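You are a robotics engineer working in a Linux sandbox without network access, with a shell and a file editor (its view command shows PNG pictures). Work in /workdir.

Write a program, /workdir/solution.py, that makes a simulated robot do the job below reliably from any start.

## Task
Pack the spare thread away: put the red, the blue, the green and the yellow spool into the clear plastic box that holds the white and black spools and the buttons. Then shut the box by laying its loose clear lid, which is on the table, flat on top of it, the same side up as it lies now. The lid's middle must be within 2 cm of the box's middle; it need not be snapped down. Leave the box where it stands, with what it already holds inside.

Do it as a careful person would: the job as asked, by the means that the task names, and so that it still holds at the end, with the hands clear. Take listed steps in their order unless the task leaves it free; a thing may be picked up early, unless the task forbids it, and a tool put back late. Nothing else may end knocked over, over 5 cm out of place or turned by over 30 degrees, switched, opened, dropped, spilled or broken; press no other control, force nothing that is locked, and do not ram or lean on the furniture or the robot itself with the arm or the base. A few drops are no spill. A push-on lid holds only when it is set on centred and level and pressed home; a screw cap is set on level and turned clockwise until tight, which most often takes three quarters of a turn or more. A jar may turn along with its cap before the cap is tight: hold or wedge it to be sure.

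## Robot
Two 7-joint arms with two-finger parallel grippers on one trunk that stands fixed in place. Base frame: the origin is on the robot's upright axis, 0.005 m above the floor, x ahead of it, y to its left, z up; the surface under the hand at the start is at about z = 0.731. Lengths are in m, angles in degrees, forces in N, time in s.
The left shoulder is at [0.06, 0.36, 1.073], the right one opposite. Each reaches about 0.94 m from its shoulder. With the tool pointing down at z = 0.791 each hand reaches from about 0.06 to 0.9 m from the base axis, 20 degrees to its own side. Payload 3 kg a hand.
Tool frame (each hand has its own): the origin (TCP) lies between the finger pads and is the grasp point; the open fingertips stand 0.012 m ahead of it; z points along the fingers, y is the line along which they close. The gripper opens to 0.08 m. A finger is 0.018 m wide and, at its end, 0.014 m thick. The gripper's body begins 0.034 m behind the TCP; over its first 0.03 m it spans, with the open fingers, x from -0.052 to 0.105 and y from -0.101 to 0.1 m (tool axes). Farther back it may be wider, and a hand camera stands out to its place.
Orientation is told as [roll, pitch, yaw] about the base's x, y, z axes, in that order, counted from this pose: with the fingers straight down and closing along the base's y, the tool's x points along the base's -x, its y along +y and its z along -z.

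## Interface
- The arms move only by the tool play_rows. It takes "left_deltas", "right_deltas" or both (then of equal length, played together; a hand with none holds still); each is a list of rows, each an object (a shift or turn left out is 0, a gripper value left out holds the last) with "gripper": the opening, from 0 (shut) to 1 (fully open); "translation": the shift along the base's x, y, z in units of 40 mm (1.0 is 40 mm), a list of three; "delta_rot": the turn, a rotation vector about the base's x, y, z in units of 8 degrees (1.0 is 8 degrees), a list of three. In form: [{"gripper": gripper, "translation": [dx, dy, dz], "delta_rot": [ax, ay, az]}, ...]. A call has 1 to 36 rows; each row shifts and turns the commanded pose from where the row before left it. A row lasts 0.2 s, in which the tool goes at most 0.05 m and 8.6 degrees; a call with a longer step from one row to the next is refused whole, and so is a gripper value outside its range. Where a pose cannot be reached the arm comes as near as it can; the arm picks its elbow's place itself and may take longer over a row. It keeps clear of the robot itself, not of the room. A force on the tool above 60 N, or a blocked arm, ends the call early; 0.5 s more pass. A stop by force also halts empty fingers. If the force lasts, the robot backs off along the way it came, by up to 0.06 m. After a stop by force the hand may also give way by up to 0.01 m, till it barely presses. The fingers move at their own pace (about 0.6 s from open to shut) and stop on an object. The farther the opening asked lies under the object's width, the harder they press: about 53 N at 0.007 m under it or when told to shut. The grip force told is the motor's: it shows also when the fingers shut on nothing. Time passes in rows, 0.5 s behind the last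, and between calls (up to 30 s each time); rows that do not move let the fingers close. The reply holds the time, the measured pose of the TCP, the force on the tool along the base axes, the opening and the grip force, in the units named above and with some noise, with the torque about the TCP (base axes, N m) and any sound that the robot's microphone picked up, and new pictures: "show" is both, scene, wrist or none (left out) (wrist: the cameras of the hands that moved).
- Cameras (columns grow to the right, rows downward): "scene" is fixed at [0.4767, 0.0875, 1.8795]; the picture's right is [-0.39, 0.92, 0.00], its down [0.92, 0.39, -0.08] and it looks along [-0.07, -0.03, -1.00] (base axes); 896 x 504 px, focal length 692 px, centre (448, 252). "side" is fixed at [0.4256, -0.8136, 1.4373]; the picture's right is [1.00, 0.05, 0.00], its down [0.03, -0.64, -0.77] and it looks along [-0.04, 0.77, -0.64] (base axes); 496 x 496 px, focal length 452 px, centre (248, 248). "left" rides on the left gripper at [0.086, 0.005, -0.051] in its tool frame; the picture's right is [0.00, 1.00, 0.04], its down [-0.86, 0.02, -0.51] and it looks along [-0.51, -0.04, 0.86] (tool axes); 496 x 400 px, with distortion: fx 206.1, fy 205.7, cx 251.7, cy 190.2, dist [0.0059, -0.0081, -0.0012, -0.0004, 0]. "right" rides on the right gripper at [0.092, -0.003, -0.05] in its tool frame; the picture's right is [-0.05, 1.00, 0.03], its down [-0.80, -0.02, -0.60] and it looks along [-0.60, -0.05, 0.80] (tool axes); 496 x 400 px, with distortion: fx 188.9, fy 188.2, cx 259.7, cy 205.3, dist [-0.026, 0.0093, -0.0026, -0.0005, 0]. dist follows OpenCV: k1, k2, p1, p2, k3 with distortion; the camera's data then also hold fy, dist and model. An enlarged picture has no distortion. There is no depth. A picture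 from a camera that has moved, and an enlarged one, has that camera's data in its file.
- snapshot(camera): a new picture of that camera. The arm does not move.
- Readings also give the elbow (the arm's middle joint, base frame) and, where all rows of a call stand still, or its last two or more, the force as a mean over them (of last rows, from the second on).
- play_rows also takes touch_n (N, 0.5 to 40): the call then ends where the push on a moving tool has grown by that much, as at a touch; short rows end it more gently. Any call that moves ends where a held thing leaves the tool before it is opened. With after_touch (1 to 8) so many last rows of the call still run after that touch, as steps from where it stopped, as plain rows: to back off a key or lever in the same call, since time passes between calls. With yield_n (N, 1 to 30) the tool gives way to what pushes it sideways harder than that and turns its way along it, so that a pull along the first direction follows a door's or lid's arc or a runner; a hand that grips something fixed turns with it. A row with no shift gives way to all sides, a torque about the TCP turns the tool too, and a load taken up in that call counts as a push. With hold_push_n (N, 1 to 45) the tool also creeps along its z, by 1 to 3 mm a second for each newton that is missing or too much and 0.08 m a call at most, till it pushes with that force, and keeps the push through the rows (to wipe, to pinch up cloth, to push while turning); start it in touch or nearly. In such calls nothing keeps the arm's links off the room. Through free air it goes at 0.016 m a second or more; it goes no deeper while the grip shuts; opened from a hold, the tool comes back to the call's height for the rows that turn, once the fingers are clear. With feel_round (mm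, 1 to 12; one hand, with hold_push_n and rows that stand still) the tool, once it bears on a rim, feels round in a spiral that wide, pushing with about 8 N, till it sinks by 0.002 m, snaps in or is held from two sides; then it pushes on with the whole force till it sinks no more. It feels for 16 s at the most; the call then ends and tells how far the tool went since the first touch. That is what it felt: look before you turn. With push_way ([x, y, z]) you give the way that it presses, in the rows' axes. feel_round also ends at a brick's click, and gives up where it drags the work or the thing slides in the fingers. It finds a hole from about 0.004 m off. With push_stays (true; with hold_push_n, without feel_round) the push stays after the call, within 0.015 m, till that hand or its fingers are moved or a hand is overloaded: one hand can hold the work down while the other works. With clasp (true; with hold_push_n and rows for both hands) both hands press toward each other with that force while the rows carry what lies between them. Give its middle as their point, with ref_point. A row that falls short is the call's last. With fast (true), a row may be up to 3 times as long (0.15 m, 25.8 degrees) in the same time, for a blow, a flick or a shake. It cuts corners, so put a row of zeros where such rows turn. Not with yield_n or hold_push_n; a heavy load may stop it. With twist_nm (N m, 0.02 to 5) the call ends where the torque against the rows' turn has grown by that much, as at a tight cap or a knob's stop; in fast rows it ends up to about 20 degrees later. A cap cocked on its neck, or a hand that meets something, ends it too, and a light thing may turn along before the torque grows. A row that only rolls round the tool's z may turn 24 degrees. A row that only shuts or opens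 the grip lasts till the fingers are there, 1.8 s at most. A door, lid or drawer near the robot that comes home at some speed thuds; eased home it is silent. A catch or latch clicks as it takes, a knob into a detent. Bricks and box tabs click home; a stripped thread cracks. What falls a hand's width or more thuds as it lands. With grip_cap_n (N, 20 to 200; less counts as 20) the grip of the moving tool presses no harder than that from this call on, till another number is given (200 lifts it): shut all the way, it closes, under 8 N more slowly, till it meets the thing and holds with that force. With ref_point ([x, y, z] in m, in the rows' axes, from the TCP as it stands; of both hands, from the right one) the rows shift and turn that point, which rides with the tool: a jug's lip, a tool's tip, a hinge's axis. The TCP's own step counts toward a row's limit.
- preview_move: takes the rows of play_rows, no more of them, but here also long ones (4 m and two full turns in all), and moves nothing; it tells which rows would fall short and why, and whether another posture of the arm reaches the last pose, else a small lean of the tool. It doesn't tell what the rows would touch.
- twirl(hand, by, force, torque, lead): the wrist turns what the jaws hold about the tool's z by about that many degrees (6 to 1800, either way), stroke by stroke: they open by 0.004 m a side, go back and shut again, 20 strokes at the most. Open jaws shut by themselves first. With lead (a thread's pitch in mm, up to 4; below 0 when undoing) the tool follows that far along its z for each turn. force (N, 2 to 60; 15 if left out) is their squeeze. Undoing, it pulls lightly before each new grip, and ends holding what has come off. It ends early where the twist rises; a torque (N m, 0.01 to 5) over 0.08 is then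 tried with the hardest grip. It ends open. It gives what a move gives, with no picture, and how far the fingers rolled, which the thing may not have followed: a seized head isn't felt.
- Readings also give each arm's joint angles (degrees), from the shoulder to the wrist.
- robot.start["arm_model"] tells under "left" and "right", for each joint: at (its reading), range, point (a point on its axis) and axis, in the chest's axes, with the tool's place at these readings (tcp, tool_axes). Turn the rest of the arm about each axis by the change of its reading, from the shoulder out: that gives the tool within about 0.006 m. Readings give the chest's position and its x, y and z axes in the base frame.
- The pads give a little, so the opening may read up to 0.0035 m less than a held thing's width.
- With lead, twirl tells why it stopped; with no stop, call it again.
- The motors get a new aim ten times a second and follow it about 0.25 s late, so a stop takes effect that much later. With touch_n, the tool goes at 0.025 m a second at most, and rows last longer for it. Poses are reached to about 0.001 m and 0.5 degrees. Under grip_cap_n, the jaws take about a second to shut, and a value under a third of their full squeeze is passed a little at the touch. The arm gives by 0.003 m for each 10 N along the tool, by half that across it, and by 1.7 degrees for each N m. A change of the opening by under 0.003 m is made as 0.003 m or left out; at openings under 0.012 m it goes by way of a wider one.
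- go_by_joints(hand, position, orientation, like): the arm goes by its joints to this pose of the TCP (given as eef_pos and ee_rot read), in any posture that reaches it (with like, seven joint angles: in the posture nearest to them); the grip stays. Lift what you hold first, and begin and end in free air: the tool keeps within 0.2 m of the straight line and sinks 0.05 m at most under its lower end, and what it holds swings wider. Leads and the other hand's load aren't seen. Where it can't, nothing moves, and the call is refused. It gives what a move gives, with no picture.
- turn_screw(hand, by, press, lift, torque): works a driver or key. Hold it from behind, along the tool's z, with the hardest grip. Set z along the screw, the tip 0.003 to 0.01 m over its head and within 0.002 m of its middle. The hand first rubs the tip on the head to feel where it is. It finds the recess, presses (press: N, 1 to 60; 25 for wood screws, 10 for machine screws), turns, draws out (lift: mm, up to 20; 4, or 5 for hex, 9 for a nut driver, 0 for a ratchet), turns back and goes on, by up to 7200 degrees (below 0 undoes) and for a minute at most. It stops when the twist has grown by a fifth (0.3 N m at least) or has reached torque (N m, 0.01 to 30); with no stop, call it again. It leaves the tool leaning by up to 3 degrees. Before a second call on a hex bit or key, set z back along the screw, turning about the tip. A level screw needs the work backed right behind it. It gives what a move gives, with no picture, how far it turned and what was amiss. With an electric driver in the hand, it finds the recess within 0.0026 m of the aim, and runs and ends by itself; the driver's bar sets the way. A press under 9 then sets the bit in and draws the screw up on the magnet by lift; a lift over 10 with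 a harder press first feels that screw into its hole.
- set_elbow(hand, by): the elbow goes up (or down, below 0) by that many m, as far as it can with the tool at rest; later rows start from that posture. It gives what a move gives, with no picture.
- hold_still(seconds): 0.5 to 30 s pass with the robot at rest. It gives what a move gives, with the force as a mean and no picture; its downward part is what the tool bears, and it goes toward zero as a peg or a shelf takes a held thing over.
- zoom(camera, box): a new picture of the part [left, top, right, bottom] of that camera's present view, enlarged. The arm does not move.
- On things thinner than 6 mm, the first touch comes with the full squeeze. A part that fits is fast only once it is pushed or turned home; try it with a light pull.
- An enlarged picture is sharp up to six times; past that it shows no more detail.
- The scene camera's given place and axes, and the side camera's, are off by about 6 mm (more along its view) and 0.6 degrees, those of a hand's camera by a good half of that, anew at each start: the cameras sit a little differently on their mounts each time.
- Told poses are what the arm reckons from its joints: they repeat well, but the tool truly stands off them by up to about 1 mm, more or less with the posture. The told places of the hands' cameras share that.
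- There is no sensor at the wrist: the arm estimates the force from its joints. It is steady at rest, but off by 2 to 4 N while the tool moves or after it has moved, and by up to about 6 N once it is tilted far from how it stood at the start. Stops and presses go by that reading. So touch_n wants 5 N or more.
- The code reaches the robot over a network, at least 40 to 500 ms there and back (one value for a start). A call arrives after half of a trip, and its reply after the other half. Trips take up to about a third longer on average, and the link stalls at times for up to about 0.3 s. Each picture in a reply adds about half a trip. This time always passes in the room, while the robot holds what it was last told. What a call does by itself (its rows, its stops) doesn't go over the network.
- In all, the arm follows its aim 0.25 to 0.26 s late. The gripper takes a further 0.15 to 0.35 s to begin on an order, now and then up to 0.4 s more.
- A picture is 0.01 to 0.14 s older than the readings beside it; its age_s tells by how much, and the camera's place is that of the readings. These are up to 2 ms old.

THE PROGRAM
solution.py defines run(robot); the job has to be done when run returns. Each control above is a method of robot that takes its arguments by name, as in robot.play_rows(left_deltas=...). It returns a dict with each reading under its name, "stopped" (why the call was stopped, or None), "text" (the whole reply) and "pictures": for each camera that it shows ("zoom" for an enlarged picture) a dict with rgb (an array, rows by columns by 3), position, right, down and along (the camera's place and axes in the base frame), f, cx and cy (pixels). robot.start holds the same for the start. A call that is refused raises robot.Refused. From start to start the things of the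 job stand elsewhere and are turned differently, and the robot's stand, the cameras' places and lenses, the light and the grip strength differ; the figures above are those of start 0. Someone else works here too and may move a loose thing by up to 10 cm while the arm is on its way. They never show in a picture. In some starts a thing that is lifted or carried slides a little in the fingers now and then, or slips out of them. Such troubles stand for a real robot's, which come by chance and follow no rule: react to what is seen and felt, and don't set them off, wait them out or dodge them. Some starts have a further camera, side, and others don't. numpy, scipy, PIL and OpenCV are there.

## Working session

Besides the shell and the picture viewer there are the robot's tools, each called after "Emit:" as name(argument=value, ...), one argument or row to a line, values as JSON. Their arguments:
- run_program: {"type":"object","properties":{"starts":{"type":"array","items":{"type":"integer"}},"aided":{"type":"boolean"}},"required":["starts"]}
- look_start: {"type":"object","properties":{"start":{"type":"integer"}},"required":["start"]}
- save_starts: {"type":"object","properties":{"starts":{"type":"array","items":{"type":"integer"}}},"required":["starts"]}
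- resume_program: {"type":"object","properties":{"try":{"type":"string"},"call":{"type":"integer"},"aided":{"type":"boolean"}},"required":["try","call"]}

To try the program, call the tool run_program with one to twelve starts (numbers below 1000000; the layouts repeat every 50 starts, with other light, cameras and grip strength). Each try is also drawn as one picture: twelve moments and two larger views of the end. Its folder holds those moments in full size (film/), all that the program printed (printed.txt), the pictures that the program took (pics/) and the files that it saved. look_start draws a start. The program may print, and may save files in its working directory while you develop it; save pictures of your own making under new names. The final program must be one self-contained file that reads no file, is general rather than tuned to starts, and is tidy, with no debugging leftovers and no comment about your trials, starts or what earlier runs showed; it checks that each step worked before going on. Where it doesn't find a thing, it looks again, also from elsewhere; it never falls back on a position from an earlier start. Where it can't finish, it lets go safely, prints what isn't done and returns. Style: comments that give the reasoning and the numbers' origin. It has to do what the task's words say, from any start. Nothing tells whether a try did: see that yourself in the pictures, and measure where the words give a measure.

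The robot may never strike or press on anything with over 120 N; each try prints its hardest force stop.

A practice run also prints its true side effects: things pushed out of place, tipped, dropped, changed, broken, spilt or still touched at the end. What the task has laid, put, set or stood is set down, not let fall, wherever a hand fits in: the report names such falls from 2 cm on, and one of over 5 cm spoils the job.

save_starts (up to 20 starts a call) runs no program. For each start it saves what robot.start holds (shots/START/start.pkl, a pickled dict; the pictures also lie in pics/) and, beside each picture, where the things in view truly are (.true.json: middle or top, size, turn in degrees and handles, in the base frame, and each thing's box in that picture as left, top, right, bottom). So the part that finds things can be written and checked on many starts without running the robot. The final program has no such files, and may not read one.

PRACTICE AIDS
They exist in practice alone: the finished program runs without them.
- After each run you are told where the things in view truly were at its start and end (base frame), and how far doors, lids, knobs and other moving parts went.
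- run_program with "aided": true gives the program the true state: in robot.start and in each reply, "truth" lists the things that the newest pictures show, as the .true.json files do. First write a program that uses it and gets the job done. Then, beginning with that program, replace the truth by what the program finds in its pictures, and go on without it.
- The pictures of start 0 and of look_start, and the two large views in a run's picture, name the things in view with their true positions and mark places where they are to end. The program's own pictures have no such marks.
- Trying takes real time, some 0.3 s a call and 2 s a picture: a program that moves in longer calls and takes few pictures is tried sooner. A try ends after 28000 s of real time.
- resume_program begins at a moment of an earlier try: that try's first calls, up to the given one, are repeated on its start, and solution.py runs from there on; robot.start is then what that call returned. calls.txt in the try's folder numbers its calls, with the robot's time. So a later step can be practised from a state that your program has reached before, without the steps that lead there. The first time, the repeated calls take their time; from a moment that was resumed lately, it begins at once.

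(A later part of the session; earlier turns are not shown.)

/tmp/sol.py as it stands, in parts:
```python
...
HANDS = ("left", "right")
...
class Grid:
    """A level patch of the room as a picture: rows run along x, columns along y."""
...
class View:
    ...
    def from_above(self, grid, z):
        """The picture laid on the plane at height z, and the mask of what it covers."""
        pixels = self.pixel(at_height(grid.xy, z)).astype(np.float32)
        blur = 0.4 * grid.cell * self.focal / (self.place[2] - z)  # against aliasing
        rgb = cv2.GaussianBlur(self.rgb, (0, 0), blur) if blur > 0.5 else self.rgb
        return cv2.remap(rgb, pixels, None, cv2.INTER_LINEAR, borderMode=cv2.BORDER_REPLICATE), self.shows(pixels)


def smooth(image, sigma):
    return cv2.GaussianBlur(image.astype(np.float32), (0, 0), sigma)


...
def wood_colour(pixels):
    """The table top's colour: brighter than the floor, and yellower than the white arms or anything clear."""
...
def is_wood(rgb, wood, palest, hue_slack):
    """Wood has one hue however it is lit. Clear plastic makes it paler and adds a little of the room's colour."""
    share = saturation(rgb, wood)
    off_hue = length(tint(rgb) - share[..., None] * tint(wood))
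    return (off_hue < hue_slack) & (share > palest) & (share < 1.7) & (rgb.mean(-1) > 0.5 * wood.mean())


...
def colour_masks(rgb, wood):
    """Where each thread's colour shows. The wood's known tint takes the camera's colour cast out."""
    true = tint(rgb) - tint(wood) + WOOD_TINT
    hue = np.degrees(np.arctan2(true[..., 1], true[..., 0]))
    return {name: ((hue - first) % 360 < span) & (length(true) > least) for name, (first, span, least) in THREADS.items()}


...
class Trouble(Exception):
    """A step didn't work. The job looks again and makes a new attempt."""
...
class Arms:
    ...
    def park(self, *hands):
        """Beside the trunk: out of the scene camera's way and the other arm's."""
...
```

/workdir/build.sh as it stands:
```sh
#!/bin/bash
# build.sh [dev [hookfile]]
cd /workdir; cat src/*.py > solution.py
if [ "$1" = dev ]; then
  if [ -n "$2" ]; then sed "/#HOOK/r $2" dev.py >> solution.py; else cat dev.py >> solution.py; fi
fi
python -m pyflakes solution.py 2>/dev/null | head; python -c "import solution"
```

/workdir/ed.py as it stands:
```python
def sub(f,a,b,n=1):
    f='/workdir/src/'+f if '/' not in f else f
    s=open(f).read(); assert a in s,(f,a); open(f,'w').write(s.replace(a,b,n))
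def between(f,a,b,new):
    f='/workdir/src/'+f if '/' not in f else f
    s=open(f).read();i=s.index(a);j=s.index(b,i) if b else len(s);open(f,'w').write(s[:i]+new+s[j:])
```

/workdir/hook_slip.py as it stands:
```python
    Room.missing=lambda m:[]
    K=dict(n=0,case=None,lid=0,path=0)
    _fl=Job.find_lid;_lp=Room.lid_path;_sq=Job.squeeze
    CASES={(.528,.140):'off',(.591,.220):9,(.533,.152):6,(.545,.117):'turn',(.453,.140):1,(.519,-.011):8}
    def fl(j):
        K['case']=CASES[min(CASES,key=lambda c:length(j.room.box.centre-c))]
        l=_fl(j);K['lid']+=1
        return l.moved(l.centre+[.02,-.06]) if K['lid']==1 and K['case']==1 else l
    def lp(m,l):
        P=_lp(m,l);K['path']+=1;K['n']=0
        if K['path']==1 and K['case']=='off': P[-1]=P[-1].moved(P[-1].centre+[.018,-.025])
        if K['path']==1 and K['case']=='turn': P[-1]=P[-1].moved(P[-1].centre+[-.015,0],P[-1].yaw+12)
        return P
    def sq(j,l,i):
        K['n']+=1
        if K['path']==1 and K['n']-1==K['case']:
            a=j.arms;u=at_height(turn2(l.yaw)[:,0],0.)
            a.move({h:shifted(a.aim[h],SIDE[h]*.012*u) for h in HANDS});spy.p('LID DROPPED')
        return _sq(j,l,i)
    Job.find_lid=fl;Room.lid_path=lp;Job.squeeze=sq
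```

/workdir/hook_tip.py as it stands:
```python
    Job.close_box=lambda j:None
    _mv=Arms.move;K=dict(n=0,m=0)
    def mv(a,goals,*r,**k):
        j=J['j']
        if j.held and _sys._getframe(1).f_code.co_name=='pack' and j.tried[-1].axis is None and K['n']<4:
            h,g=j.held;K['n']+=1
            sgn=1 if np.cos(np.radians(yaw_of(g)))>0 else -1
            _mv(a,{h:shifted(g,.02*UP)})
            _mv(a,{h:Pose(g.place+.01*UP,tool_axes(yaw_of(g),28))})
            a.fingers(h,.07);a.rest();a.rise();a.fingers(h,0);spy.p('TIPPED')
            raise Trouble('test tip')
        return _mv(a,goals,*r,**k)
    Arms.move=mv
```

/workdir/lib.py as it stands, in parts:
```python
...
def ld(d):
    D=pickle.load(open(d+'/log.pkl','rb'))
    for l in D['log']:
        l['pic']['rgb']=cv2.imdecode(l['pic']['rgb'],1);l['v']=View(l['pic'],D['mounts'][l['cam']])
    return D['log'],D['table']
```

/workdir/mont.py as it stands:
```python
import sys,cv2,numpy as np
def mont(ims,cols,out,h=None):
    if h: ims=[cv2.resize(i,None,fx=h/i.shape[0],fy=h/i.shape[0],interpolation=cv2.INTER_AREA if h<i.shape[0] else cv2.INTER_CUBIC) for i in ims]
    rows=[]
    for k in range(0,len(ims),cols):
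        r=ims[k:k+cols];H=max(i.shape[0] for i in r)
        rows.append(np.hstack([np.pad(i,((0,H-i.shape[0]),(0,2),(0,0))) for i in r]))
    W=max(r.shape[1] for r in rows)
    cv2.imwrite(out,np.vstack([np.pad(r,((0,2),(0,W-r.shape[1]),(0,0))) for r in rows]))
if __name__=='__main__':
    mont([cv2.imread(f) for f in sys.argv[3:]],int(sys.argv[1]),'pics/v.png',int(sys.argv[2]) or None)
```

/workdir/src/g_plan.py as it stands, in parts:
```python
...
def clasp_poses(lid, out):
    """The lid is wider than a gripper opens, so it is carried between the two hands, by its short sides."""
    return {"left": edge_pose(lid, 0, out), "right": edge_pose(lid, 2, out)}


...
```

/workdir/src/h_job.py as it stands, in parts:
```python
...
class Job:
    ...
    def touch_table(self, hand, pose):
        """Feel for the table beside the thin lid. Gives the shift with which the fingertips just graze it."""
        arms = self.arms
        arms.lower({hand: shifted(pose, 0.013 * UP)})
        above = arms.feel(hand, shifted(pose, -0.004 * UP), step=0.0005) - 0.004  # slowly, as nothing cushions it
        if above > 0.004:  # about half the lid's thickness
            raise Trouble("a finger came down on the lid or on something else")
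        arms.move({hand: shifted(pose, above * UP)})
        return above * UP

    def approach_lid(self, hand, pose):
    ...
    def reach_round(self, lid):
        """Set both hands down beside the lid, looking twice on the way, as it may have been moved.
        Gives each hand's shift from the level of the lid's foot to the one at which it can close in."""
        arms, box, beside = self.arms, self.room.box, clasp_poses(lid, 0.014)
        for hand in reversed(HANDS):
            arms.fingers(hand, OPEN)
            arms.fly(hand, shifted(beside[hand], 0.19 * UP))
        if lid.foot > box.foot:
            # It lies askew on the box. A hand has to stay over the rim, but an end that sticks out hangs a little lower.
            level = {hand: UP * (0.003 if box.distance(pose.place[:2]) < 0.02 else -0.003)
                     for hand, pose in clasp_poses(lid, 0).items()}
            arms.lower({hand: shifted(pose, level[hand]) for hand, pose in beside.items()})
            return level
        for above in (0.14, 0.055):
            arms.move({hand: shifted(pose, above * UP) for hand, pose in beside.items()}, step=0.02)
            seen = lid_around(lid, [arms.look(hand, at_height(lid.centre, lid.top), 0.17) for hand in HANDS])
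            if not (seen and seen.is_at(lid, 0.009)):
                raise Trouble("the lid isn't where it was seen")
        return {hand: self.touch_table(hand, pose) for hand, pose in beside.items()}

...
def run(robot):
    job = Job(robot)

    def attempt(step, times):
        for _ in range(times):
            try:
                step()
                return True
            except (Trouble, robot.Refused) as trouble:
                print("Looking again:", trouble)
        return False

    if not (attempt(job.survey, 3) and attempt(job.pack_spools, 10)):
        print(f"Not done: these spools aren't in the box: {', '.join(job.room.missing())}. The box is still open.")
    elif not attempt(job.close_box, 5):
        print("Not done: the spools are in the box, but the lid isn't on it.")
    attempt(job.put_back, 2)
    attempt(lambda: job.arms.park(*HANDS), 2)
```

```bash
cd /workdir && python - <<'E'
from ed import *
sub('h_job.py','''clasp_poses(lid, 0.014)
        for hand in reversed(HANDS):''','''clasp_poses(lid, 0.014)
        arms.park("left")  # it may have to reach over the right hand, so it comes second
        for hand in reversed(HANDS):''')
sub('h_job.py','''            raise Trouble("a finger came down on the lid or on something else")
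''','''            raise Trouble("a finger came down on the lid or on something else")
        if above < -0.003:  # no touch: the fingers are beyond the table's edge and have to pass over it
            above = 0.001
''')
sub('h_job.py','attempt(job.pack_spools, 10)','attempt(job.pack_spools, 12)')
sub('h_job.py','attempt(job.close_box, 5)','attempt(job.close_box, 8)')
E
./build.sh dev hook_slip.py
```

```text
(no output)
```

Emit:
run_program(
  starts=[122,124,116],
  aided=true,
)

```text
start 122: the program ran to its end; ended at 250 s after 141 calls; force stops 0; side effects: none; picture: runs/023_start122/film.png
truly, at the start (base frame, m): thread spool middle [0.416, 0.158, 0.728], turned -58.0 degrees; clear sewing box middle [0.528, 0.14, 0.74], turned 81.0 degrees; thread spool middle [0.452, 0.358, 0.728], turned 173.0 degrees; thread spool middle [0.423, 0.455, 0.728], turned 180.0 degrees; thread spool middle [0.525, 0.313, 0.728], turned -131.0 degrees; sewing box lid middle [0.404, -0.351, 0.709], turned -94.0 degrees; thread spool middle [0.554, 0.097, 0.732], turned 81.0 degrees; thread spool middle [0.509, 0.143, 0.732], turned 81.0 degrees; cleaning brush middle [0.704, -0.019, 0.713], turned -3.0 degrees; star screwdriver middle [0.715, 0.048, 0.71], turned -3.0 degrees; coat button middle [0.521, 0.184, 0.71], turned 81.0 degrees; cross-head screwdriver middle [0.741, 0.018, 0.71], turned -4.0 degrees; coat button middle [0.562, 0.177, 0.71], turned 81.0 degrees; flat screwdriver middle [0.717, 0.074, 0.71], turned 0.0 degrees; small steel dish middle [0.739, -0.116, 0.719], turned -94.0 degrees; black test lead plug middle [0.675, -0.298, 0.74], turned -94.0 degrees
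truly, at the end (base frame, m): thread spool middle [0.416, 0.158, 0.728], turned -58.0 degrees; clear sewing box middle [0.529, 0.154, 0.74], turned 80.0 degrees; thread spool middle [0.452, 0.358, 0.728], turned 173.0 degrees; thread spool middle [0.423, 0.455, 0.728], turned 180.0 degrees; thread spool middle [0.525, 0.313, 0.728], turned -131.0 degrees; sewing box lid middle [0.529, 0.154, 0.776], turned -99.0 degrees
truly, parts that move: multimeter dial turns from 0 (shut) to 100 (open) degrees: 0 at the start, 0 to 0 on the way, 0 at the end; soldering station switch turns from 0 (shut) to 16 (open) degrees: -0 at the start, -0 to -0 on the way, -0 at the end

start 124: the program ran to its end; ended at 234 s after 140 calls; force stops 0; side effects: none; picture: runs/023_start124/film.png
truly, at the start (base frame, m): thread spool middle [0.425, 0.402, 0.73], turned 120.0 degrees; clear sewing box middle [0.591, 0.22, 0.742], turned -98.0 degrees; thread spool middle [0.422, 0.246, 0.73], turned -82.0 degrees; thread spool middle [0.569, 0.469, 0.73], turned 156.0 degrees; thread spool middle [0.444, 0.494, 0.73], turned -68.0 degrees; sewing box lid middle [0.456, -0.273, 0.711], turned -91.0 degrees; coat button middle [0.553, 0.151, 0.712], turned -98.0 degrees; coat button middle [0.595, 0.145, 0.712], turned -98.0 degrees; coat button middle [0.557, 0.181, 0.712], turned -98.0 degrees; coat button middle [0.599, 0.175, 0.712], turned -98.0 degrees; thread spool middle [0.61, 0.217, 0.734], turned -98.0 degrees; cleaning brush middle [0.74, 0.048, 0.715], turned 13.0 degrees; cross-head screwdriver middle [0.747, 0.109, 0.712], turned -3.0 degrees; thread spool middle [0.564, 0.261, 0.734], turned -98.0 degrees; star screwdriver middle [0.745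, 0.146, 0.712], turned 0.0 degrees; small steel dish middle [0.779, -0.018, 0.72], turned -91.0 degrees
truly, at the end (base frame, m): thread spool middle [0.425, 0.402, 0.73], turned 120.0 degrees; clear sewing box middle [0.592, 0.22, 0.742], turned -98.0 degrees; thread spool middle [0.422, 0.246, 0.73], turned -82.0 degrees; thread spool middle [0.569, 0.469, 0.73], turned 156.0 degrees; thread spool middle [0.444, 0.494, 0.73], turned -68.0 degrees; sewing box lid middle [0.587, 0.22, 0.78], turned -98.0 degrees; pen middle [0.173, 0.943, 0.891], turned -5.0 degrees
truly, parts that move: multimeter dial turns from 0 (shut) to 100 (open) degrees: 0 at the start, 0 to 0 on the way, 0 at the end
Looking again: the lid slipped

start 116: the program ran to its end; ended at 319 s after 197 calls; force stops 0; side effects: none; picture: runs/023_start116/film.png
truly, at the start (base frame, m): thread spool middle [0.433, 0.125, 0.717], turned 12.0 degrees; clear sewing box middle [0.545, 0.117, 0.728], turned -96.0 degrees; thread spool middle [0.643, 0.396, 0.717], turned 179.0 degrees; thread spool middle [0.461, 0.362, 0.717], turned -15.0 degrees; thread spool middle [0.472, 0.464, 0.717], turned -152.0 degrees; sewing box lid middle [0.399, -0.332, 0.698], turned -96.0 degrees; thread spool middle [0.563, 0.115, 0.721], turned -96.0 degrees; coat button middle [0.552, 0.044, 0.699], turned -96.0 degrees; coat button middle [0.555, 0.074, 0.699], turned -96.0 degrees; coat button middle [0.51, 0.048, 0.699], turned -96.0 degrees; coat button middle [0.513, 0.079, 0.699], turned -96.0 degrees; thread spool middle [0.517, 0.157, 0.721], turned -96.0 degrees; cleaning brush middle [0.682, -0.031, 0.702], turned 0.0 degrees; cross-head screwdriver middle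 [0.708, 0.015, 0.699], turned -12.0 degrees; star screwdriver middle [0.717, 0.052, 0.699], turned -5.0 degrees; flat screwdriver middle [0.714, 0.092, 0.699], turned 13.0 degrees
truly, at the end (base frame, m): thread spool middle [0.433, 0.125, 0.717], turned 12.0 degrees; clear sewing box middle [0.546, 0.112, 0.728], turned -95.0 degrees; thread spool middle [0.643, 0.396, 0.717], turned 179.0 degrees; thread spool middle [0.461, 0.362, 0.717], turned -15.0 degrees; thread spool middle [0.472, 0.464, 0.717], turned -152.0 degrees; sewing box lid middle [0.543, 0.112, 0.766], turned -95.0 degrees
truly, parts that move: multimeter dial turns from 0 (shut) to 100 (open) degrees: 0 at the start, 0 to 0 on the way, 0 at the end; soldering station switch turns from 0 (shut) to 16 (open) degrees: -0 at the start, -0 to -0 on the way, -0 at the end
Looking again: the box doesn't show under the lid
```

```bash
cd /workdir && grep -v -e outlines runs/023_start122/log.txt | cut -c1-200 | tail -26; grep -v -e outlines -e squeeze runs/023_start116/log.txt | cut -c1-200 | tail -18
```

```text
89|160.8 [23] squeeze 17.2 [5.0, 16.0, -2.0] [-3.0, -18.0, -1.0]
90|162.8 [23] squeeze 17.3 [5.0, 17.0, -2.0] [-3.0, -17.0, -1.0]
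91|164.8 [23] squeeze 15.4 [4.0, 15.0, -1.0] [-2.0, -15.0, -2.0]
92|166.9 [23] squeeze 15.4 [6.0, 14.0, -1.0] [-4.0, -15.0, -1.0]
93|168.5 [23] squeeze 15.9 [5.0, 16.0, -1.0] [-4.0, -15.0, -1.0]
94|168.5 [24] box_in_place True
105|186.2 [26] lid_around ('err', [-2.4, 1.0, -0.2, -3.3]) [18.0, -24.0, 0.0]
114|214.4 [26] squeeze 14.6 [2.0, 16.0, -1.0] [-2.0, -12.0, 4.0]
115|215.2 [26] squeeze 17.7 [3.0, 19.0, -0.0] [-2.0, -16.0, 4.0]
116|216.0 [26] squeeze 20.2 [3.0, 22.0, -0.0] [-3.0, -18.0, 4.0]
116|216.0 [26] lid_path [0.546, 0.13] [0.539, 0.139] [0.528, 0.154] 0 0.0 fault 0.012
117|217.5 [26] squeeze 18.0 [2.0, 19.0, -2.0] [-2.0, -17.0, 0.0]
118|218.3 [26] squeeze 18.2 [2.0, 19.0, -2.0] [-3.0, -17.0, -0.0]
119|219.1 [26] squeeze 18.1 [3.0, 19.0, -1.0] [-4.0, -17.0, -1.0]
120|219.9 [26] squeeze 17.9 [3.0, 18.0, -0.0] [-3.0, -17.0, -0.0]
121|220.7 [26] squeeze 17.3 [3.0, 18.0, 0.0] [-2.0, -16.0, 0.0]
122|221.6 [26] squeeze 18.2 [3.0, 19.0, 0.0] [-4.0, -17.0, 0.0]
123|222.4 [26] squeeze 18.2 [3.0, 18.0, 0.0] [-3.0, -18.0, -0.0]
124|223.2 [26] squeeze 18.4 [4.0, 18.0, -0.0] [-4.0, -18.0, 0.0]
125|224.0 [26] squeeze 18.8 [3.0, 18.0, 0.0] [-4.0, -18.0, 0.0]
126|224.8 [26] squeeze 18.5 [3.0, 19.0, 1.0] [-5.0, -18.0, 0.0]
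127|225.7 [26] squeeze 18.6 [3.0, 19.0, 1.0] [-4.0, -18.0, -0.0]
128|226.5 [26] squeeze 18.4 [3.0, 18.0, 0.0] [-3.0, -18.0, -1.0]
129|226.5 [27] box_in_place True
140|245.0 [29] lid_around ('err', [-1.4, -0.0, -0.2, -3.3]) [-2.0, 0.0, 0.0]
141|249.9 END cpu 21
66|109.8 [21] lid_around ('err', [1.0, 0.3, 0.5, -1.9]) [2.0, 0.0, 0.0]
71|114.7 [23] lid_around ('err', [1.0, 0.3, 0.5, -1.9]) [2.0, 0.0, 0.0]
73|124.7 STOP play_rows stopped in row 29 (left hand): the force on the tool changed by as much as was asked; the commanded 
73|124.7 [23] feel l [0.5, -0.1, 6.4] [-0.2, -0.3, 0.9] 0.08
76|134.4 STOP play_rows stopped in row 28 (right hand): the force on the tool changed by as much as was asked; the commanded
76|134.4 [23] feel r [-0.4, -0.2, 5.7] [1.5, 1.3, 1.1] 0.08
82|141.1 [23] lid_path [0.398, -0.332] [0.511, -0.168] [0.545, 0.117] 0 0.0 fault 0.0
95|165.9 [24] box_in_place True
106|183.2 [26] lid_around ('err', [0.7, 0.4, 0.4, -2.1]) [-16.0, 2.0, 12.0]
119|214.2 [26] lid_path [0.533, 0.105] [0.538, 0.105] [0.549, 0.103] -12 0.0 fault 0.005
132|224.4 [27] box_in_place False
134|225.7 [28] box_in_place False
136|227.0 [29] box_in_place False
158|253.0 [31] lid_around ('err', [0.7, 1.4, 0.4, -2.1]) [-14.0, -6.0, 12.0]
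172|284.7 [31] lid_path [0.531, 0.105] [0.536, 0.108] [0.545, 0.111] -12 0.0 fault 0.0
185|295.4 [32] box_in_place True
196|313.8 [34] lid_around ('err', [-0.3, -2.6, -0.6, -2.1]) [-2.0, -2.0, 0.0]
197|318.9 END cpu 23
```

View /workdir/runs/023_start122/film.png

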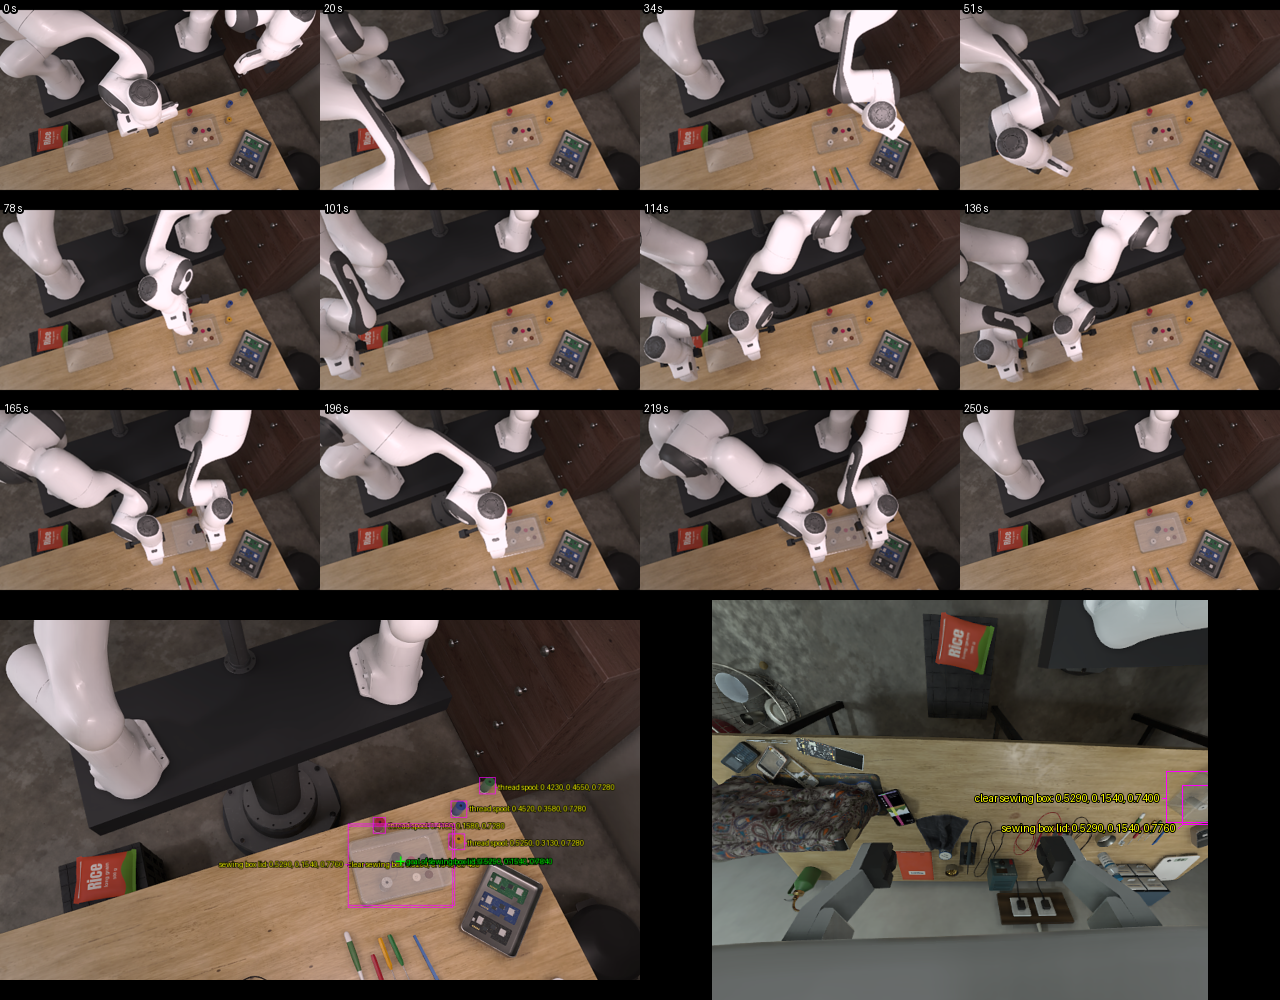

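```bash
cd /workdir && ./build.sh dev hook_tip.py
```

```text
(no output)
```

Emit:
run_program(
  starts=[76,74],
  aided=true,
)

```text
start 76: the program ran to its end; ended at 981 s after 530 calls; force stops 0; side effects: none; picture: runs/024_start76/film.png
truly, at the start (base frame, m): thread spool middle [0.571, 0.144, 0.824], turned 127.0 degrees; clear sewing box middle [0.519, -0.011, 0.838], turned 154.0 degrees; thread spool middle [0.427, 0.165, 0.824], turned -95.0 degrees; thread spool middle [0.5, 0.267, 0.824], turned -75.0 degrees; thread spool middle [0.488, 0.371, 0.824], turned 118.0 degrees; sewing box lid middle [0.419, -0.437, 0.803], turned -95.0 degrees; thread spool middle [0.51, -0.03, 0.828], turned 154.0 degrees; thread spool middle [0.573, 0.004, 0.828], turned 154.0 degrees; coat button middle [0.46, 0.054, 0.804], turned 154.0 degrees; black test lead plug middle [0.724, -0.382, 0.838], turned -95.0 degrees; coat button middle [0.491, 0.038, 0.804], turned 154.0 degrees; coat button middle [0.47, -0.004, 0.804], turned 154.0 degrees; red test lead plug middle [0.721, -0.416, 0.838], turned -95.0 degrees; coat button middle [0.439, 0.011, 0.804], turned 154.0 degrees; cleaning brush middle [0.792, -0.095, 0.807], turned -10.0 degrees; black test lead middle [0.794, -0.284, 0.804]
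truly, at the end (base frame, m): thread spool middle [0.534, 0.029, 0.815], turned 127.0 degrees; clear sewing box middle [0.521, -0.013, 0.838], turned 154.0 degrees; thread spool middle [0.57, -0.054, 0.828], turned -85.0 degrees; thread spool middle [0.458, 0.016, 0.816], turned 25.0 degrees; thread spool middle [0.498, 0.359, 0.81], turned 34.0 degrees; sewing box lid middle [0.419, -0.437, 0.803], turned -95.0 degrees; pen middle [0.159, 0.976, 1.003], turned -5.0 degrees; repair ticket middle [0.013, 0.989, 0.998], turned -5.0 degrees
truly, parts that move: multimeter dial turns from 0 (shut) to 100 (open) degrees: 0 at the start, 0 to 0 on the way, 0 at the end
Looking again: test tip
Looking again: test tip
Looking again: test tip
Looking again: test tip
Looking again: the yellow spool isn't where it was seen
Looking again: the yellow spool isn't where it was seen
Looking again: the yellow spool isn't where it was seen
Looking again: the yellow spool isn't where it was seen
Looking again: the yellow spool isn't where it was seen
Looking again: the yellow spool isn't where it was seen
Looking again: the yellow spool isn't where it was seen
Looking again: the yellow spool isn't where it was seen
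Not done: these spools aren't in the box: yellow. The box is still open.

start 74: the program ran to its end; ended at 770 s after 423 calls; force stops 0; side effects: spool on the floor; spool on the floor; spool was dropped, not set down; thread spool was let fall 16 cm into its place; picture: runs/024_start74/film.png
truly, at the start (base frame, m): thread spool middle [0.425, 0.402, 0.73], turned 120.0 degrees; clear sewing box middle [0.591, 0.22, 0.742], turned -98.0 degrees; thread spool middle [0.422, 0.246, 0.73], turned -82.0 degrees; thread spool middle [0.569, 0.469, 0.73], turned 156.0 degrees; thread spool middle [0.444, 0.494, 0.73], turned -68.0 degrees; sewing box lid middle [0.456, -0.273, 0.711], turned -91.0 degrees; lid middle [0.863, -0.012, 0.819], turned -98.0 degrees; coat button middle [0.595, 0.145, 0.712], turned -98.0 degrees; cleaning brush middle [0.74, 0.048, 0.715], turned 13.0 degrees; coat button middle [0.553, 0.151, 0.712], turned -98.0 degrees; coat button middle [0.599, 0.175, 0.712], turned -98.0 degrees; thread spool middle [0.61, 0.217, 0.734], turned -98.0 degrees; cross-head screwdriver middle [0.747, 0.109, 0.712], turned -3.0 degrees; coat button middle [0.557, 0.181, 0.712], turned -98.0 degrees; small steel dish middle [0.779, -0.018, 0.72], turned -91.0 degrees; star screwdriver middle [0.745, 0.146, 0.712], turned 0.0 degrees
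truly, at the end (base frame, m): thread spool middle [0.474, 0.398, 0.002], turned 83.0 degrees; clear sewing box middle [0.591, 0.22, 0.742], turned -98.0 degrees; thread spool middle [0.358, 0.268, 0.002], turned -81.0 degrees; thread spool middle [0.564, 0.212, 0.734], turned 147.0 degrees; thread spool middle [0.605, 0.29, 0.734], turned -144.0 degrees; sewing box lid middle [0.456, -0.273, 0.711], turned -91.0 degrees
truly, parts that move: multimeter dial turns from 0 (shut) to 100 (open) degrees: 0 at the start, 0 to 0 on the way, 0 at the end; soldering station switch turns from 0 (shut) to 16 (open) degrees: -0 at the start, -0 to -0 on the way, -0 at the end
Looking again: test tip
Looking again: test tip
Looking again: test tip
Looking again: test tip
Looking again: no spool was found
Looking again: no spool was found
Looking again: no spool was found
Looking again: no spool was found
Looking again: no spool was found
Looking again: no spool was found
Looking again: no spool was found
Looking again: no spool was found
Not done: these spools aren't in the box: red, blue. The box is still open.
```

```bash
cd /workdir && grep -v -e outlines -e STOP runs/024_start76/log.txt | cut -c1-200 | tail -90 | head -60; cat showlog.py; cat lib.py
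```

```text
243|458.0 [63] box_in_place True
245|467.3 [63] feel l [0.2, 0.6, -1.4] [-1.1, 1.1, 2.3] 0.0224
254|481.7 [65] inspect_box True ('err', [-0.8, 0.8, -0.3, 1.5]) -(0.512,-0.031)e1 b(0.571,-0.053)e1 -(0.575,0.002)e1 rL-143(0.532,0.028)e2 0.0516 [0.05] 1656 [[0.798, 0.877]]
256|488.3 [66] note_spools gL117(0.508,0.253)e2 yL127(0.499,0.359)e1
257|488.3 [67] note_spools gL118(0.508,0.253)e2
257|488.3 [67] best_grip gL118(0.508,0.253)e2 left [0.509, 0.251, 0.817] -62 -0.94 clear 0.042 [0.43, -42.43]
263|498.1 [68] note_spools gL117(0.506,0.253)e0
266|501.3 [69] note_spools gL117(0.506,0.253)e0
268|510.6 [69] feel l [0.7, 0.2, -1.2] [-0.7, -0.3, -1.6] 0.0475
270|513.5 [69] best_spot [0.466, 0.024, 0.847] -62 own,wall,fing,litter [0.011, 0.017, 0.008, -0.011]
274|519.3 [70] box_in_place True
276|528.6 [70] feel l [0.0, -0.1, -1.2] [-0.9, 0.3, -0.1] 0.022
285|540.4 [72] inspect_box True ('err', [-0.4, 1.1, -0.3, 1.0]) -(0.512,-0.031)e1 b(0.570,-0.053)e1 -(0.575,0.002)e1 -(0.461,0.019)e4 -(0.469,0.006)e15 rL-143(0.532,0.029)e2 gL122(0.458,0.016)e1 0.051
287|547.4 [73] note_spools yL127(0.499,0.359)e1
288|547.4 [74] note_spools 
289|547.4 [75] note_spools 
292|553.6 [76] note_spools yL127(0.500,0.358)e2
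295|558.9 [77] note_spools yL125(0.496,0.355)e5
299|567.6 [78] note_spools 
302|572.2 [79] note_spools 
302|572.2 [79] best_grip yL125(0.496,0.355)e5 left [0.496, 0.355, 0.817] -54 -1.0 clear 0.146 [0.35, -53.44]
309|583.0 [80] note_spools yL127(0.497,0.359)e1
312|586.2 [81] note_spools 
321|604.5 [84] inspect_box True ('err', [-0.4, 1.1, -0.6, 1.0]) -(0.512,-0.031)e1 b(0.570,-0.053)e1 -(0.575,0.002)e1 -(0.461,0.019)e4 -(0.469,0.006)e15 rL-143(0.532,0.028)e2 gL122(0.458,0.016)e0 0.051
323|611.9 [85] note_spools yL127(0.499,0.359)e1
324|611.9 [86] note_spools 
325|611.9 [87] note_spools 
328|617.8 [88] note_spools yL127(0.500,0.358)e2
331|622.2 [89] note_spools yL126(0.496,0.355)e5
335|630.8 [90] note_spools 
338|635.3 [91] note_spools 
338|635.3 [91] best_grip yL126(0.496,0.355)e5 left [0.496, 0.355, 0.817] -54 -1.0 clear 0.145 [0.35, -53.19]
345|645.8 [92] note_spools yL127(0.497,0.359)e1
348|649.0 [93] note_spools 
357|668.2 [96] inspect_box True ('err', [-0.3, 1.3, -0.5, 0.7]) -(0.512,-0.031)e1 b(0.571,-0.053)e1 -(0.575,0.002)e1 -(0.461,0.019)e4 -(0.469,0.006)e15 rL-143(0.532,0.029)e2 gL122(0.458,0.016)e1 0.051
359|675.5 [97] note_spools yL127(0.499,0.359)e1
360|675.5 [98] note_spools 
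361|675.5 [99] note_spools 
364|682.1 [100] note_spools yL127(0.500,0.358)e2
367|687.3 [101] note_spools yL125(0.496,0.355)e5
371|696.0 [102] note_spools 
374|700.5 [103] note_spools 
374|700.5 [103] best_grip yL125(0.496,0.355)e5 left [0.496, 0.355, 0.817] -54 -1.0 clear 0.145 [0.35, -53.51]
381|711.6 [104] note_spools yL127(0.497,0.359)e1
384|714.9 [105] note_spools 
393|734.4 [108] inspect_box True ('err', [-0.4, 1.3, -0.5, 0.6]) -(0.511,-0.031)e1 b(0.570,-0.053)e1 -(0.575,0.002)e1 -(0.461,0.019)e4 -(0.469,0.006)e15 rL-142(0.532,0.029)e2 gL122(0.458,0.016)e1 0.05
395|741.6 [109] note_spools yL127(0.499,0.359)e1
396|741.6 [110] note_spools 
397|741.6 [111] note_spools 
400|747.4 [112] note_spools yL128(0.500,0.358)e2
403|751.9 [113] note_spools yL125(0.496,0.355)e5
407|761.3 [114] note_spools 
410|766.6 [115] note_spools 
410|766.6 [115] best_grip yL125(0.496,0.355)e5 left [0.496, 0.355, 0.817] -55 -1.0 clear 0.146 [0.35, -53.86]
417|777.1 [116] note_spools yL127(0.498,0.359)e0
420|780.3 [117] note_spools 
429|799.7 [120] inspect_box True ('err', [-0.3, 1.1, -0.6, 0.6]) -(0.512,-0.031)e1 b(0.570,-0.053)e1 -(0.574,0.002)e1 -(0.460,0.020)e4 -(0.468,0.007)e13 rL-143(0.532,0.028)e2 gL122(0.458,0.016)e1 0.05
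431|807.0 [121] note_spools yL128(0.499,0.359)e1
432|807.0 [122] note_spools 
433|807.0 [123] note_spools 
import sys,pickle
from mont import *
L=pickle.load(open(sys.argv[1]+'/log.pkl','rb'))['log']
if len(sys.argv)==2: print(' '.join(f"{i}:{l['cam'][0]}-{l['tag']}" for i,l in enumerate(L)))
else: mont([cv2.imdecode(L[int(i)]['pic']['rgb'],1)[...,::-1] for i in sys.argv[4:]],int(sys.argv[2]),'pics/v.png',int(sys.argv[3]) or None)
import glob,pickle,time,sys
src=''.join(open(f).read() for f in sorted(glob.glob('/workdir/src/*.py')))
open('/tmp/sol.py','w').write(src)
exec(compile(src,'/tmp/sol.py','exec'))
from mont import mont
np.set_printoptions(precision=4,suppress=True,linewidth=170)
def load(d):
    L=pickle.load(open(d+'/log.pkl','rb'))
    mounts={c:np.zeros(6) for c in('scene','left','right')}
    for l in L:
        p=l['pic']
        if 'dist' in p:
            K=np.array([[p['f'],0,p['cx']-.5],[0,p['fy'],p['cy']-.5],[0,0,1]]);K2=K.copy();K2[1,1]=p['f']
            p['rgb']=cv2.undistort(p['rgb'],K,np.array(p['dist']),None,K2)
        l['v']=View(p,mounts[l['cam']])
    return L,mounts
def tr(l,n): return [t for t in l['truth'] if t['name']==n]
def loadcal(d):
    L,m=load(d)
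    z,q=rough_table_height(L[0]['v'],L[6]['v'],[.48,.3])
    pairs=[(l['v'],s['v'],[.48,.3 if l['cam']=='left' else -.33]) for l in L if l['tag']=='survey' for s in (L[2:4] if l['cam']=='left' else L[1:3])]
    z,n=calibrate(pairs,m,z)
    return L,z
def err(s,t): return np.r_[(s.centre-t['centre'][:2])*1000,(s.yaw-t['yaw']+90)%180-90,(s.size-t['size'][0])*1000].round(1)
def draw(v,slabs):
    im=np.ascontiguousarray(v.rgb[...,::-1].astype(np.uint8))
    for s,c in zip(slabs,((0,0,255),(255,0,0),(0,255,0))):
        for k in range(4):
            for p in v.pixel(s.side(k,np.linspace(-1,1,9),v.place)[0]):
                if np.abs(p).max()<5000: cv2.circle(im,tuple(np.round(p).astype(int)),1,c,-1)
    return im
def drawsp(v,S,z,h,im=None):
    im=np.ascontiguousarray(v.rgb[...,::-1].astype(np.uint8)) if im is None else im
    for s in S:
        p=v.pixel(at_height(s.xy,z+(h if s.axis is None else h/4)))
        cv2.putText(im,(s.colour or 'n')[0]+('' if s.axis is None else 'L'),(int(p[0])+8,int(p[1])),0,.6,(255,255,0),2);cv2.circle(im,(int(p[0]),int(p[1])),2,(255,255,0),-1)
    return im
def ld(d):
    D=pickle.load(open(d+'/log.pkl','rb'))
    for l in D['log']:
        l['pic']['rgb']=cv2.imdecode(l['pic']['rgb'],1);l['v']=View(l['pic'],D['mounts'][l['cam']])
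    return D['log'],D['table']
```

```bash
cd /workdir && grep -v -e outlines -e STOP runs/024_start74/log.txt | cut -c1-200 | head -64
```

```text
0|0 [-1] __init__ None
6|10.5 [1] rough_table_height [0.723, 0.633]
9|15.1 [2] rough_table_height [0.724, 0.607]
40|60.8 [13] calibrate 0.7067 [82, 28, 78, 16, 81, 24, 70, 20, 41, 95, 21, 92, 44, 84, 39, 97]
47|78.2 [16] inspect_box True ('err', [0.5, -0.3, -0.1, 0.4]) -(0.564,0.262)e1 -(0.610,0.217)e0 0.0453 [0.047] 924 [[0.707, 0.778]]
49|84.6 [17] note_spools b(0.422,0.246)e0 r(0.426,0.403)e1 y(0.445,0.494)e1 g(0.569,0.469)e0
50|84.6 [18] note_spools 
50|84.6 [18] best_grip b(0.422,0.246)e0 left [0.422, 0.246, 0.743] -30 -1.0 clear 0.017 [0.32, -12.53]
56|93.6 [19] note_spools b(0.423,0.246)e1
59|96.3 [20] note_spools b(0.423,0.246)e1
61|105.1 [20] feel l [0.6, -0.2, -0.8] [-0.2, 0.9, 1.3] 0.0451
63|108.1 [20] best_spot [0.603, 0.286, 0.747] -110 own,wall,fing,litter [0.024, 0.018, 0.015, 0.02]
66|112.5 TEXT heard: thud
69|119.0 TIPPED
78|134.3 [23] inspect_box True ('err', [0.3, -0.3, -0.1, 0.4]) -(0.564,0.262)e1 -(0.610,0.217)e0 0.0453 [0.047] 947 [[0.707, 0.778]]
80|140.0 [24] note_spools r(0.426,0.403)e1 y(0.445,0.494)e1 g(0.569,0.469)e0
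81|140.0 [25] note_spools 
81|140.0 [25] best_grip r(0.426,0.403)e1 left [0.426, 0.403, 0.743] -40 -1.0 clear 0.042 [0.31, -46.72]
87|147.7 [26] note_spools r(0.426,0.402)e1
90|150.4 [27] note_spools r(0.427,0.402)e2
92|159.3 [27] feel l [-0.0, 0.4, -0.9] [-0.5, 1.0, 0.3] 0.0445
94|162.1 [27] best_spot [0.603, 0.286, 0.747] -110 own,wall,fing,litter [0.023, 0.018, 0.015, 0.021]
98|167.6 TEXT heard: thud
100|173.4 TIPPED
109|189.2 [30] inspect_box True ('err', [0.3, -0.4, -0.1, 0.4]) -(0.564,0.262)e1 -(0.610,0.217)e0 0.0453 [0.047] 938 [[0.707, 0.778]]
111|194.8 [31] note_spools y(0.445,0.494)e1 g(0.569,0.469)e0
112|194.8 [32] note_spools 
112|194.8 [32] best_grip y(0.445,0.494)e1 left [0.445, 0.494, 0.743] -25 -1.0 clear 0.074 [0.34, -44.24]
118|202.4 [33] note_spools y(0.445,0.494)e1
121|205.2 [34] note_spools y(0.445,0.494)e2
123|214.0 [34] feel l [0.1, 0.1, -0.9] [-0.5, 0.4, 0.3] 0.0442
125|216.6 [34] best_spot [0.603, 0.289, 0.747] -105 own,wall,fing,litter [0.025, 0.019, 0.015, 0.023]
131|228.0 TIPPED
140|243.3 [37] inspect_box True ('err', [0.4, -0.5, -0.1, 0.5]) -(0.564,0.262)e1 -(0.610,0.217)e0 0.0453 [0.047] 924 [[0.707, 0.778]]
142|249.2 [38] note_spools y(0.429,0.502)e1 g(0.569,0.469)e0
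143|249.2 [39] note_spools 
143|249.2 [39] best_grip g(0.569,0.469)e0 left [0.569, 0.469, 0.743] -35 -1.0 clear 0.028 [0.45, -47.09]
149|257.9 [40] note_spools g(0.569,0.469)e1
152|260.6 [41] note_spools g(0.570,0.468)e1
154|269.5 [41] feel l [-0.4, 0.3, -1.4] [-0.7, 0.1, 1.5] 0.0445
156|272.5 [41] best_spot [0.603, 0.289, 0.747] -105 own,wall,fing,litter [0.025, 0.019, 0.015, 0.023]
162|284.5 TIPPED
171|299.8 [44] inspect_box True ('err', [0.5, -0.3, -0.1, 0.5]) -(0.564,0.262)e1 -(0.610,0.217)e0 0.0453 [0.047] 950 [[0.707, 0.778]]
173|305.4 [45] note_spools y(0.429,0.502)e1 g(0.555,0.480)e1
174|305.4 [46] note_spools 
174|305.4 [46] best_grip y(0.429,0.502)e1 left [0.429, 0.502, 0.743] -25 -1.0 clear 0.074 [0.33, -46.01]
180|313.1 [47] note_spools y(0.429,0.501)e0
183|315.8 [48] note_spools y(0.430,0.501)e1
185|324.6 [48] feel l [-0.0, -0.1, -1.6] [0.3, -0.8, 1.6] 0.0444
187|327.4 [48] best_spot [0.604, 0.289, 0.747] -105 own,wall,fing,litter [0.025, 0.019, 0.015, 0.023]
191|333.7 [49] box_in_place True
193|343.6 [49] feel l [0.4, -0.0, 1.2] [0.6, -1.3, 0.9] 0.0246
202|354.8 [51] inspect_box True ('err', [0.4, 0.7, -0.1, 0.4]) -(0.564,0.262)e1 y(0.605,0.290)e1 -(0.610,0.217)e0 0.0453 [0.047] 1250 [[0.707, 0.778]]
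202|354.8 [51] best_grip g(0.555,0.480)e1 left [0.555, 0.48, 0.743] -30 -1.0 clear 0.037 [0.44, -43.59]
208|363.3 [52] note_spools g(0.555,0.479)e0
211|366.0 [53] note_spools g(0.556,0.479)e1
213|375.0 [53] feel l [0.5, 0.5, -2.0] [1.4, -0.3, 1.6] 0.0447
215|378.0 [53] best_spot [0.564, 0.211, 0.747] -40 own,wall,fing,litter [0.024, 0.014, 0.01, 0.006]
219|383.7 [54] box_in_place True
221|393.3 [54] feel l [0.2, 0.2, 0.9] [-0.6, -0.4, 4.9] 0.0245
230|404.1 [56] inspect_box True ('err', [0.5, -0.4, -0.1, 0.3]) g(0.564,0.211)e1 -(0.564,0.262)e1 y(0.605,0.290)e0 -(0.610,0.217)e0 0.0453 [0.047] 1471 [[0.707, 0.778]]
232|410.0 [57] note_spools 
233|410.0 [58] note_spools 
234|410.0 [59] note_spools 
```

```bash
cd /workdir && cat > t34.py <<'E'
from lib import *
L,z=ld('runs/024_start76');h=.0516
ims=[]
for i in (77,80,81,69):
    v=L[i]['v'];c=[.498,.359] if i!=69 else [.506,.253];grid=Grid(c,.13,.001);radius=h/4
    rgb,cov=v.from_above(grid,z+1.8*radius);wood=wood_colour(rgb[cov]);rgb=smooth(rgb,.8)
    wooden=is_wood(rgb,wood,.2,.14)
    for name,mask in colour_masks(rgb,wood).items():
        P,_=ndimage.label(ndimage.binary_opening(mask&cov,iterations=3));A=np.bincount(P.ravel())*1e-6/(2*radius*h)
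        for k in range(1,len(A)):
            p=P==k;s,ax=np.linalg.eigh(np.cov(grid.xy[p].T));w,l=np.sqrt(12*s)/[2*radius,h]
            ar=ndimage.binary_dilation(p,iterations=14)&~ndimage.binary_dilation(p,iterations=6)
            print(i,name,A[k].round(2),w.round(2),l.round(2),(A[k]/w/l).round(2),wooden[ar].mean().round(2),cov[ar].mean().round(2))
    m=colour_masks(rgb,wood)['yellow' if i!=69 else 'green']
    ims+=[v.rgb.astype(np.uint8),np.where(m[...,None],[255,0,255],rgb*cov[...,None]).astype(np.uint8)]
mont([cv2.cvtColor(i,cv2.COLOR_RGB2BGR) for i in ims],4,'pics/v.png',300)
E
python t34.py
```

```text
77 yellow 0.58 0.67 0.87 1.01 0.99 1.0
80 yellow 0.59 0.66 0.88 1.0 0.91 1.0
81 yellow 0.45 0.52 0.88 0.99 0.9 1.0
69 green 0.64 0.72 0.88 1.01 0.8 1.0
```

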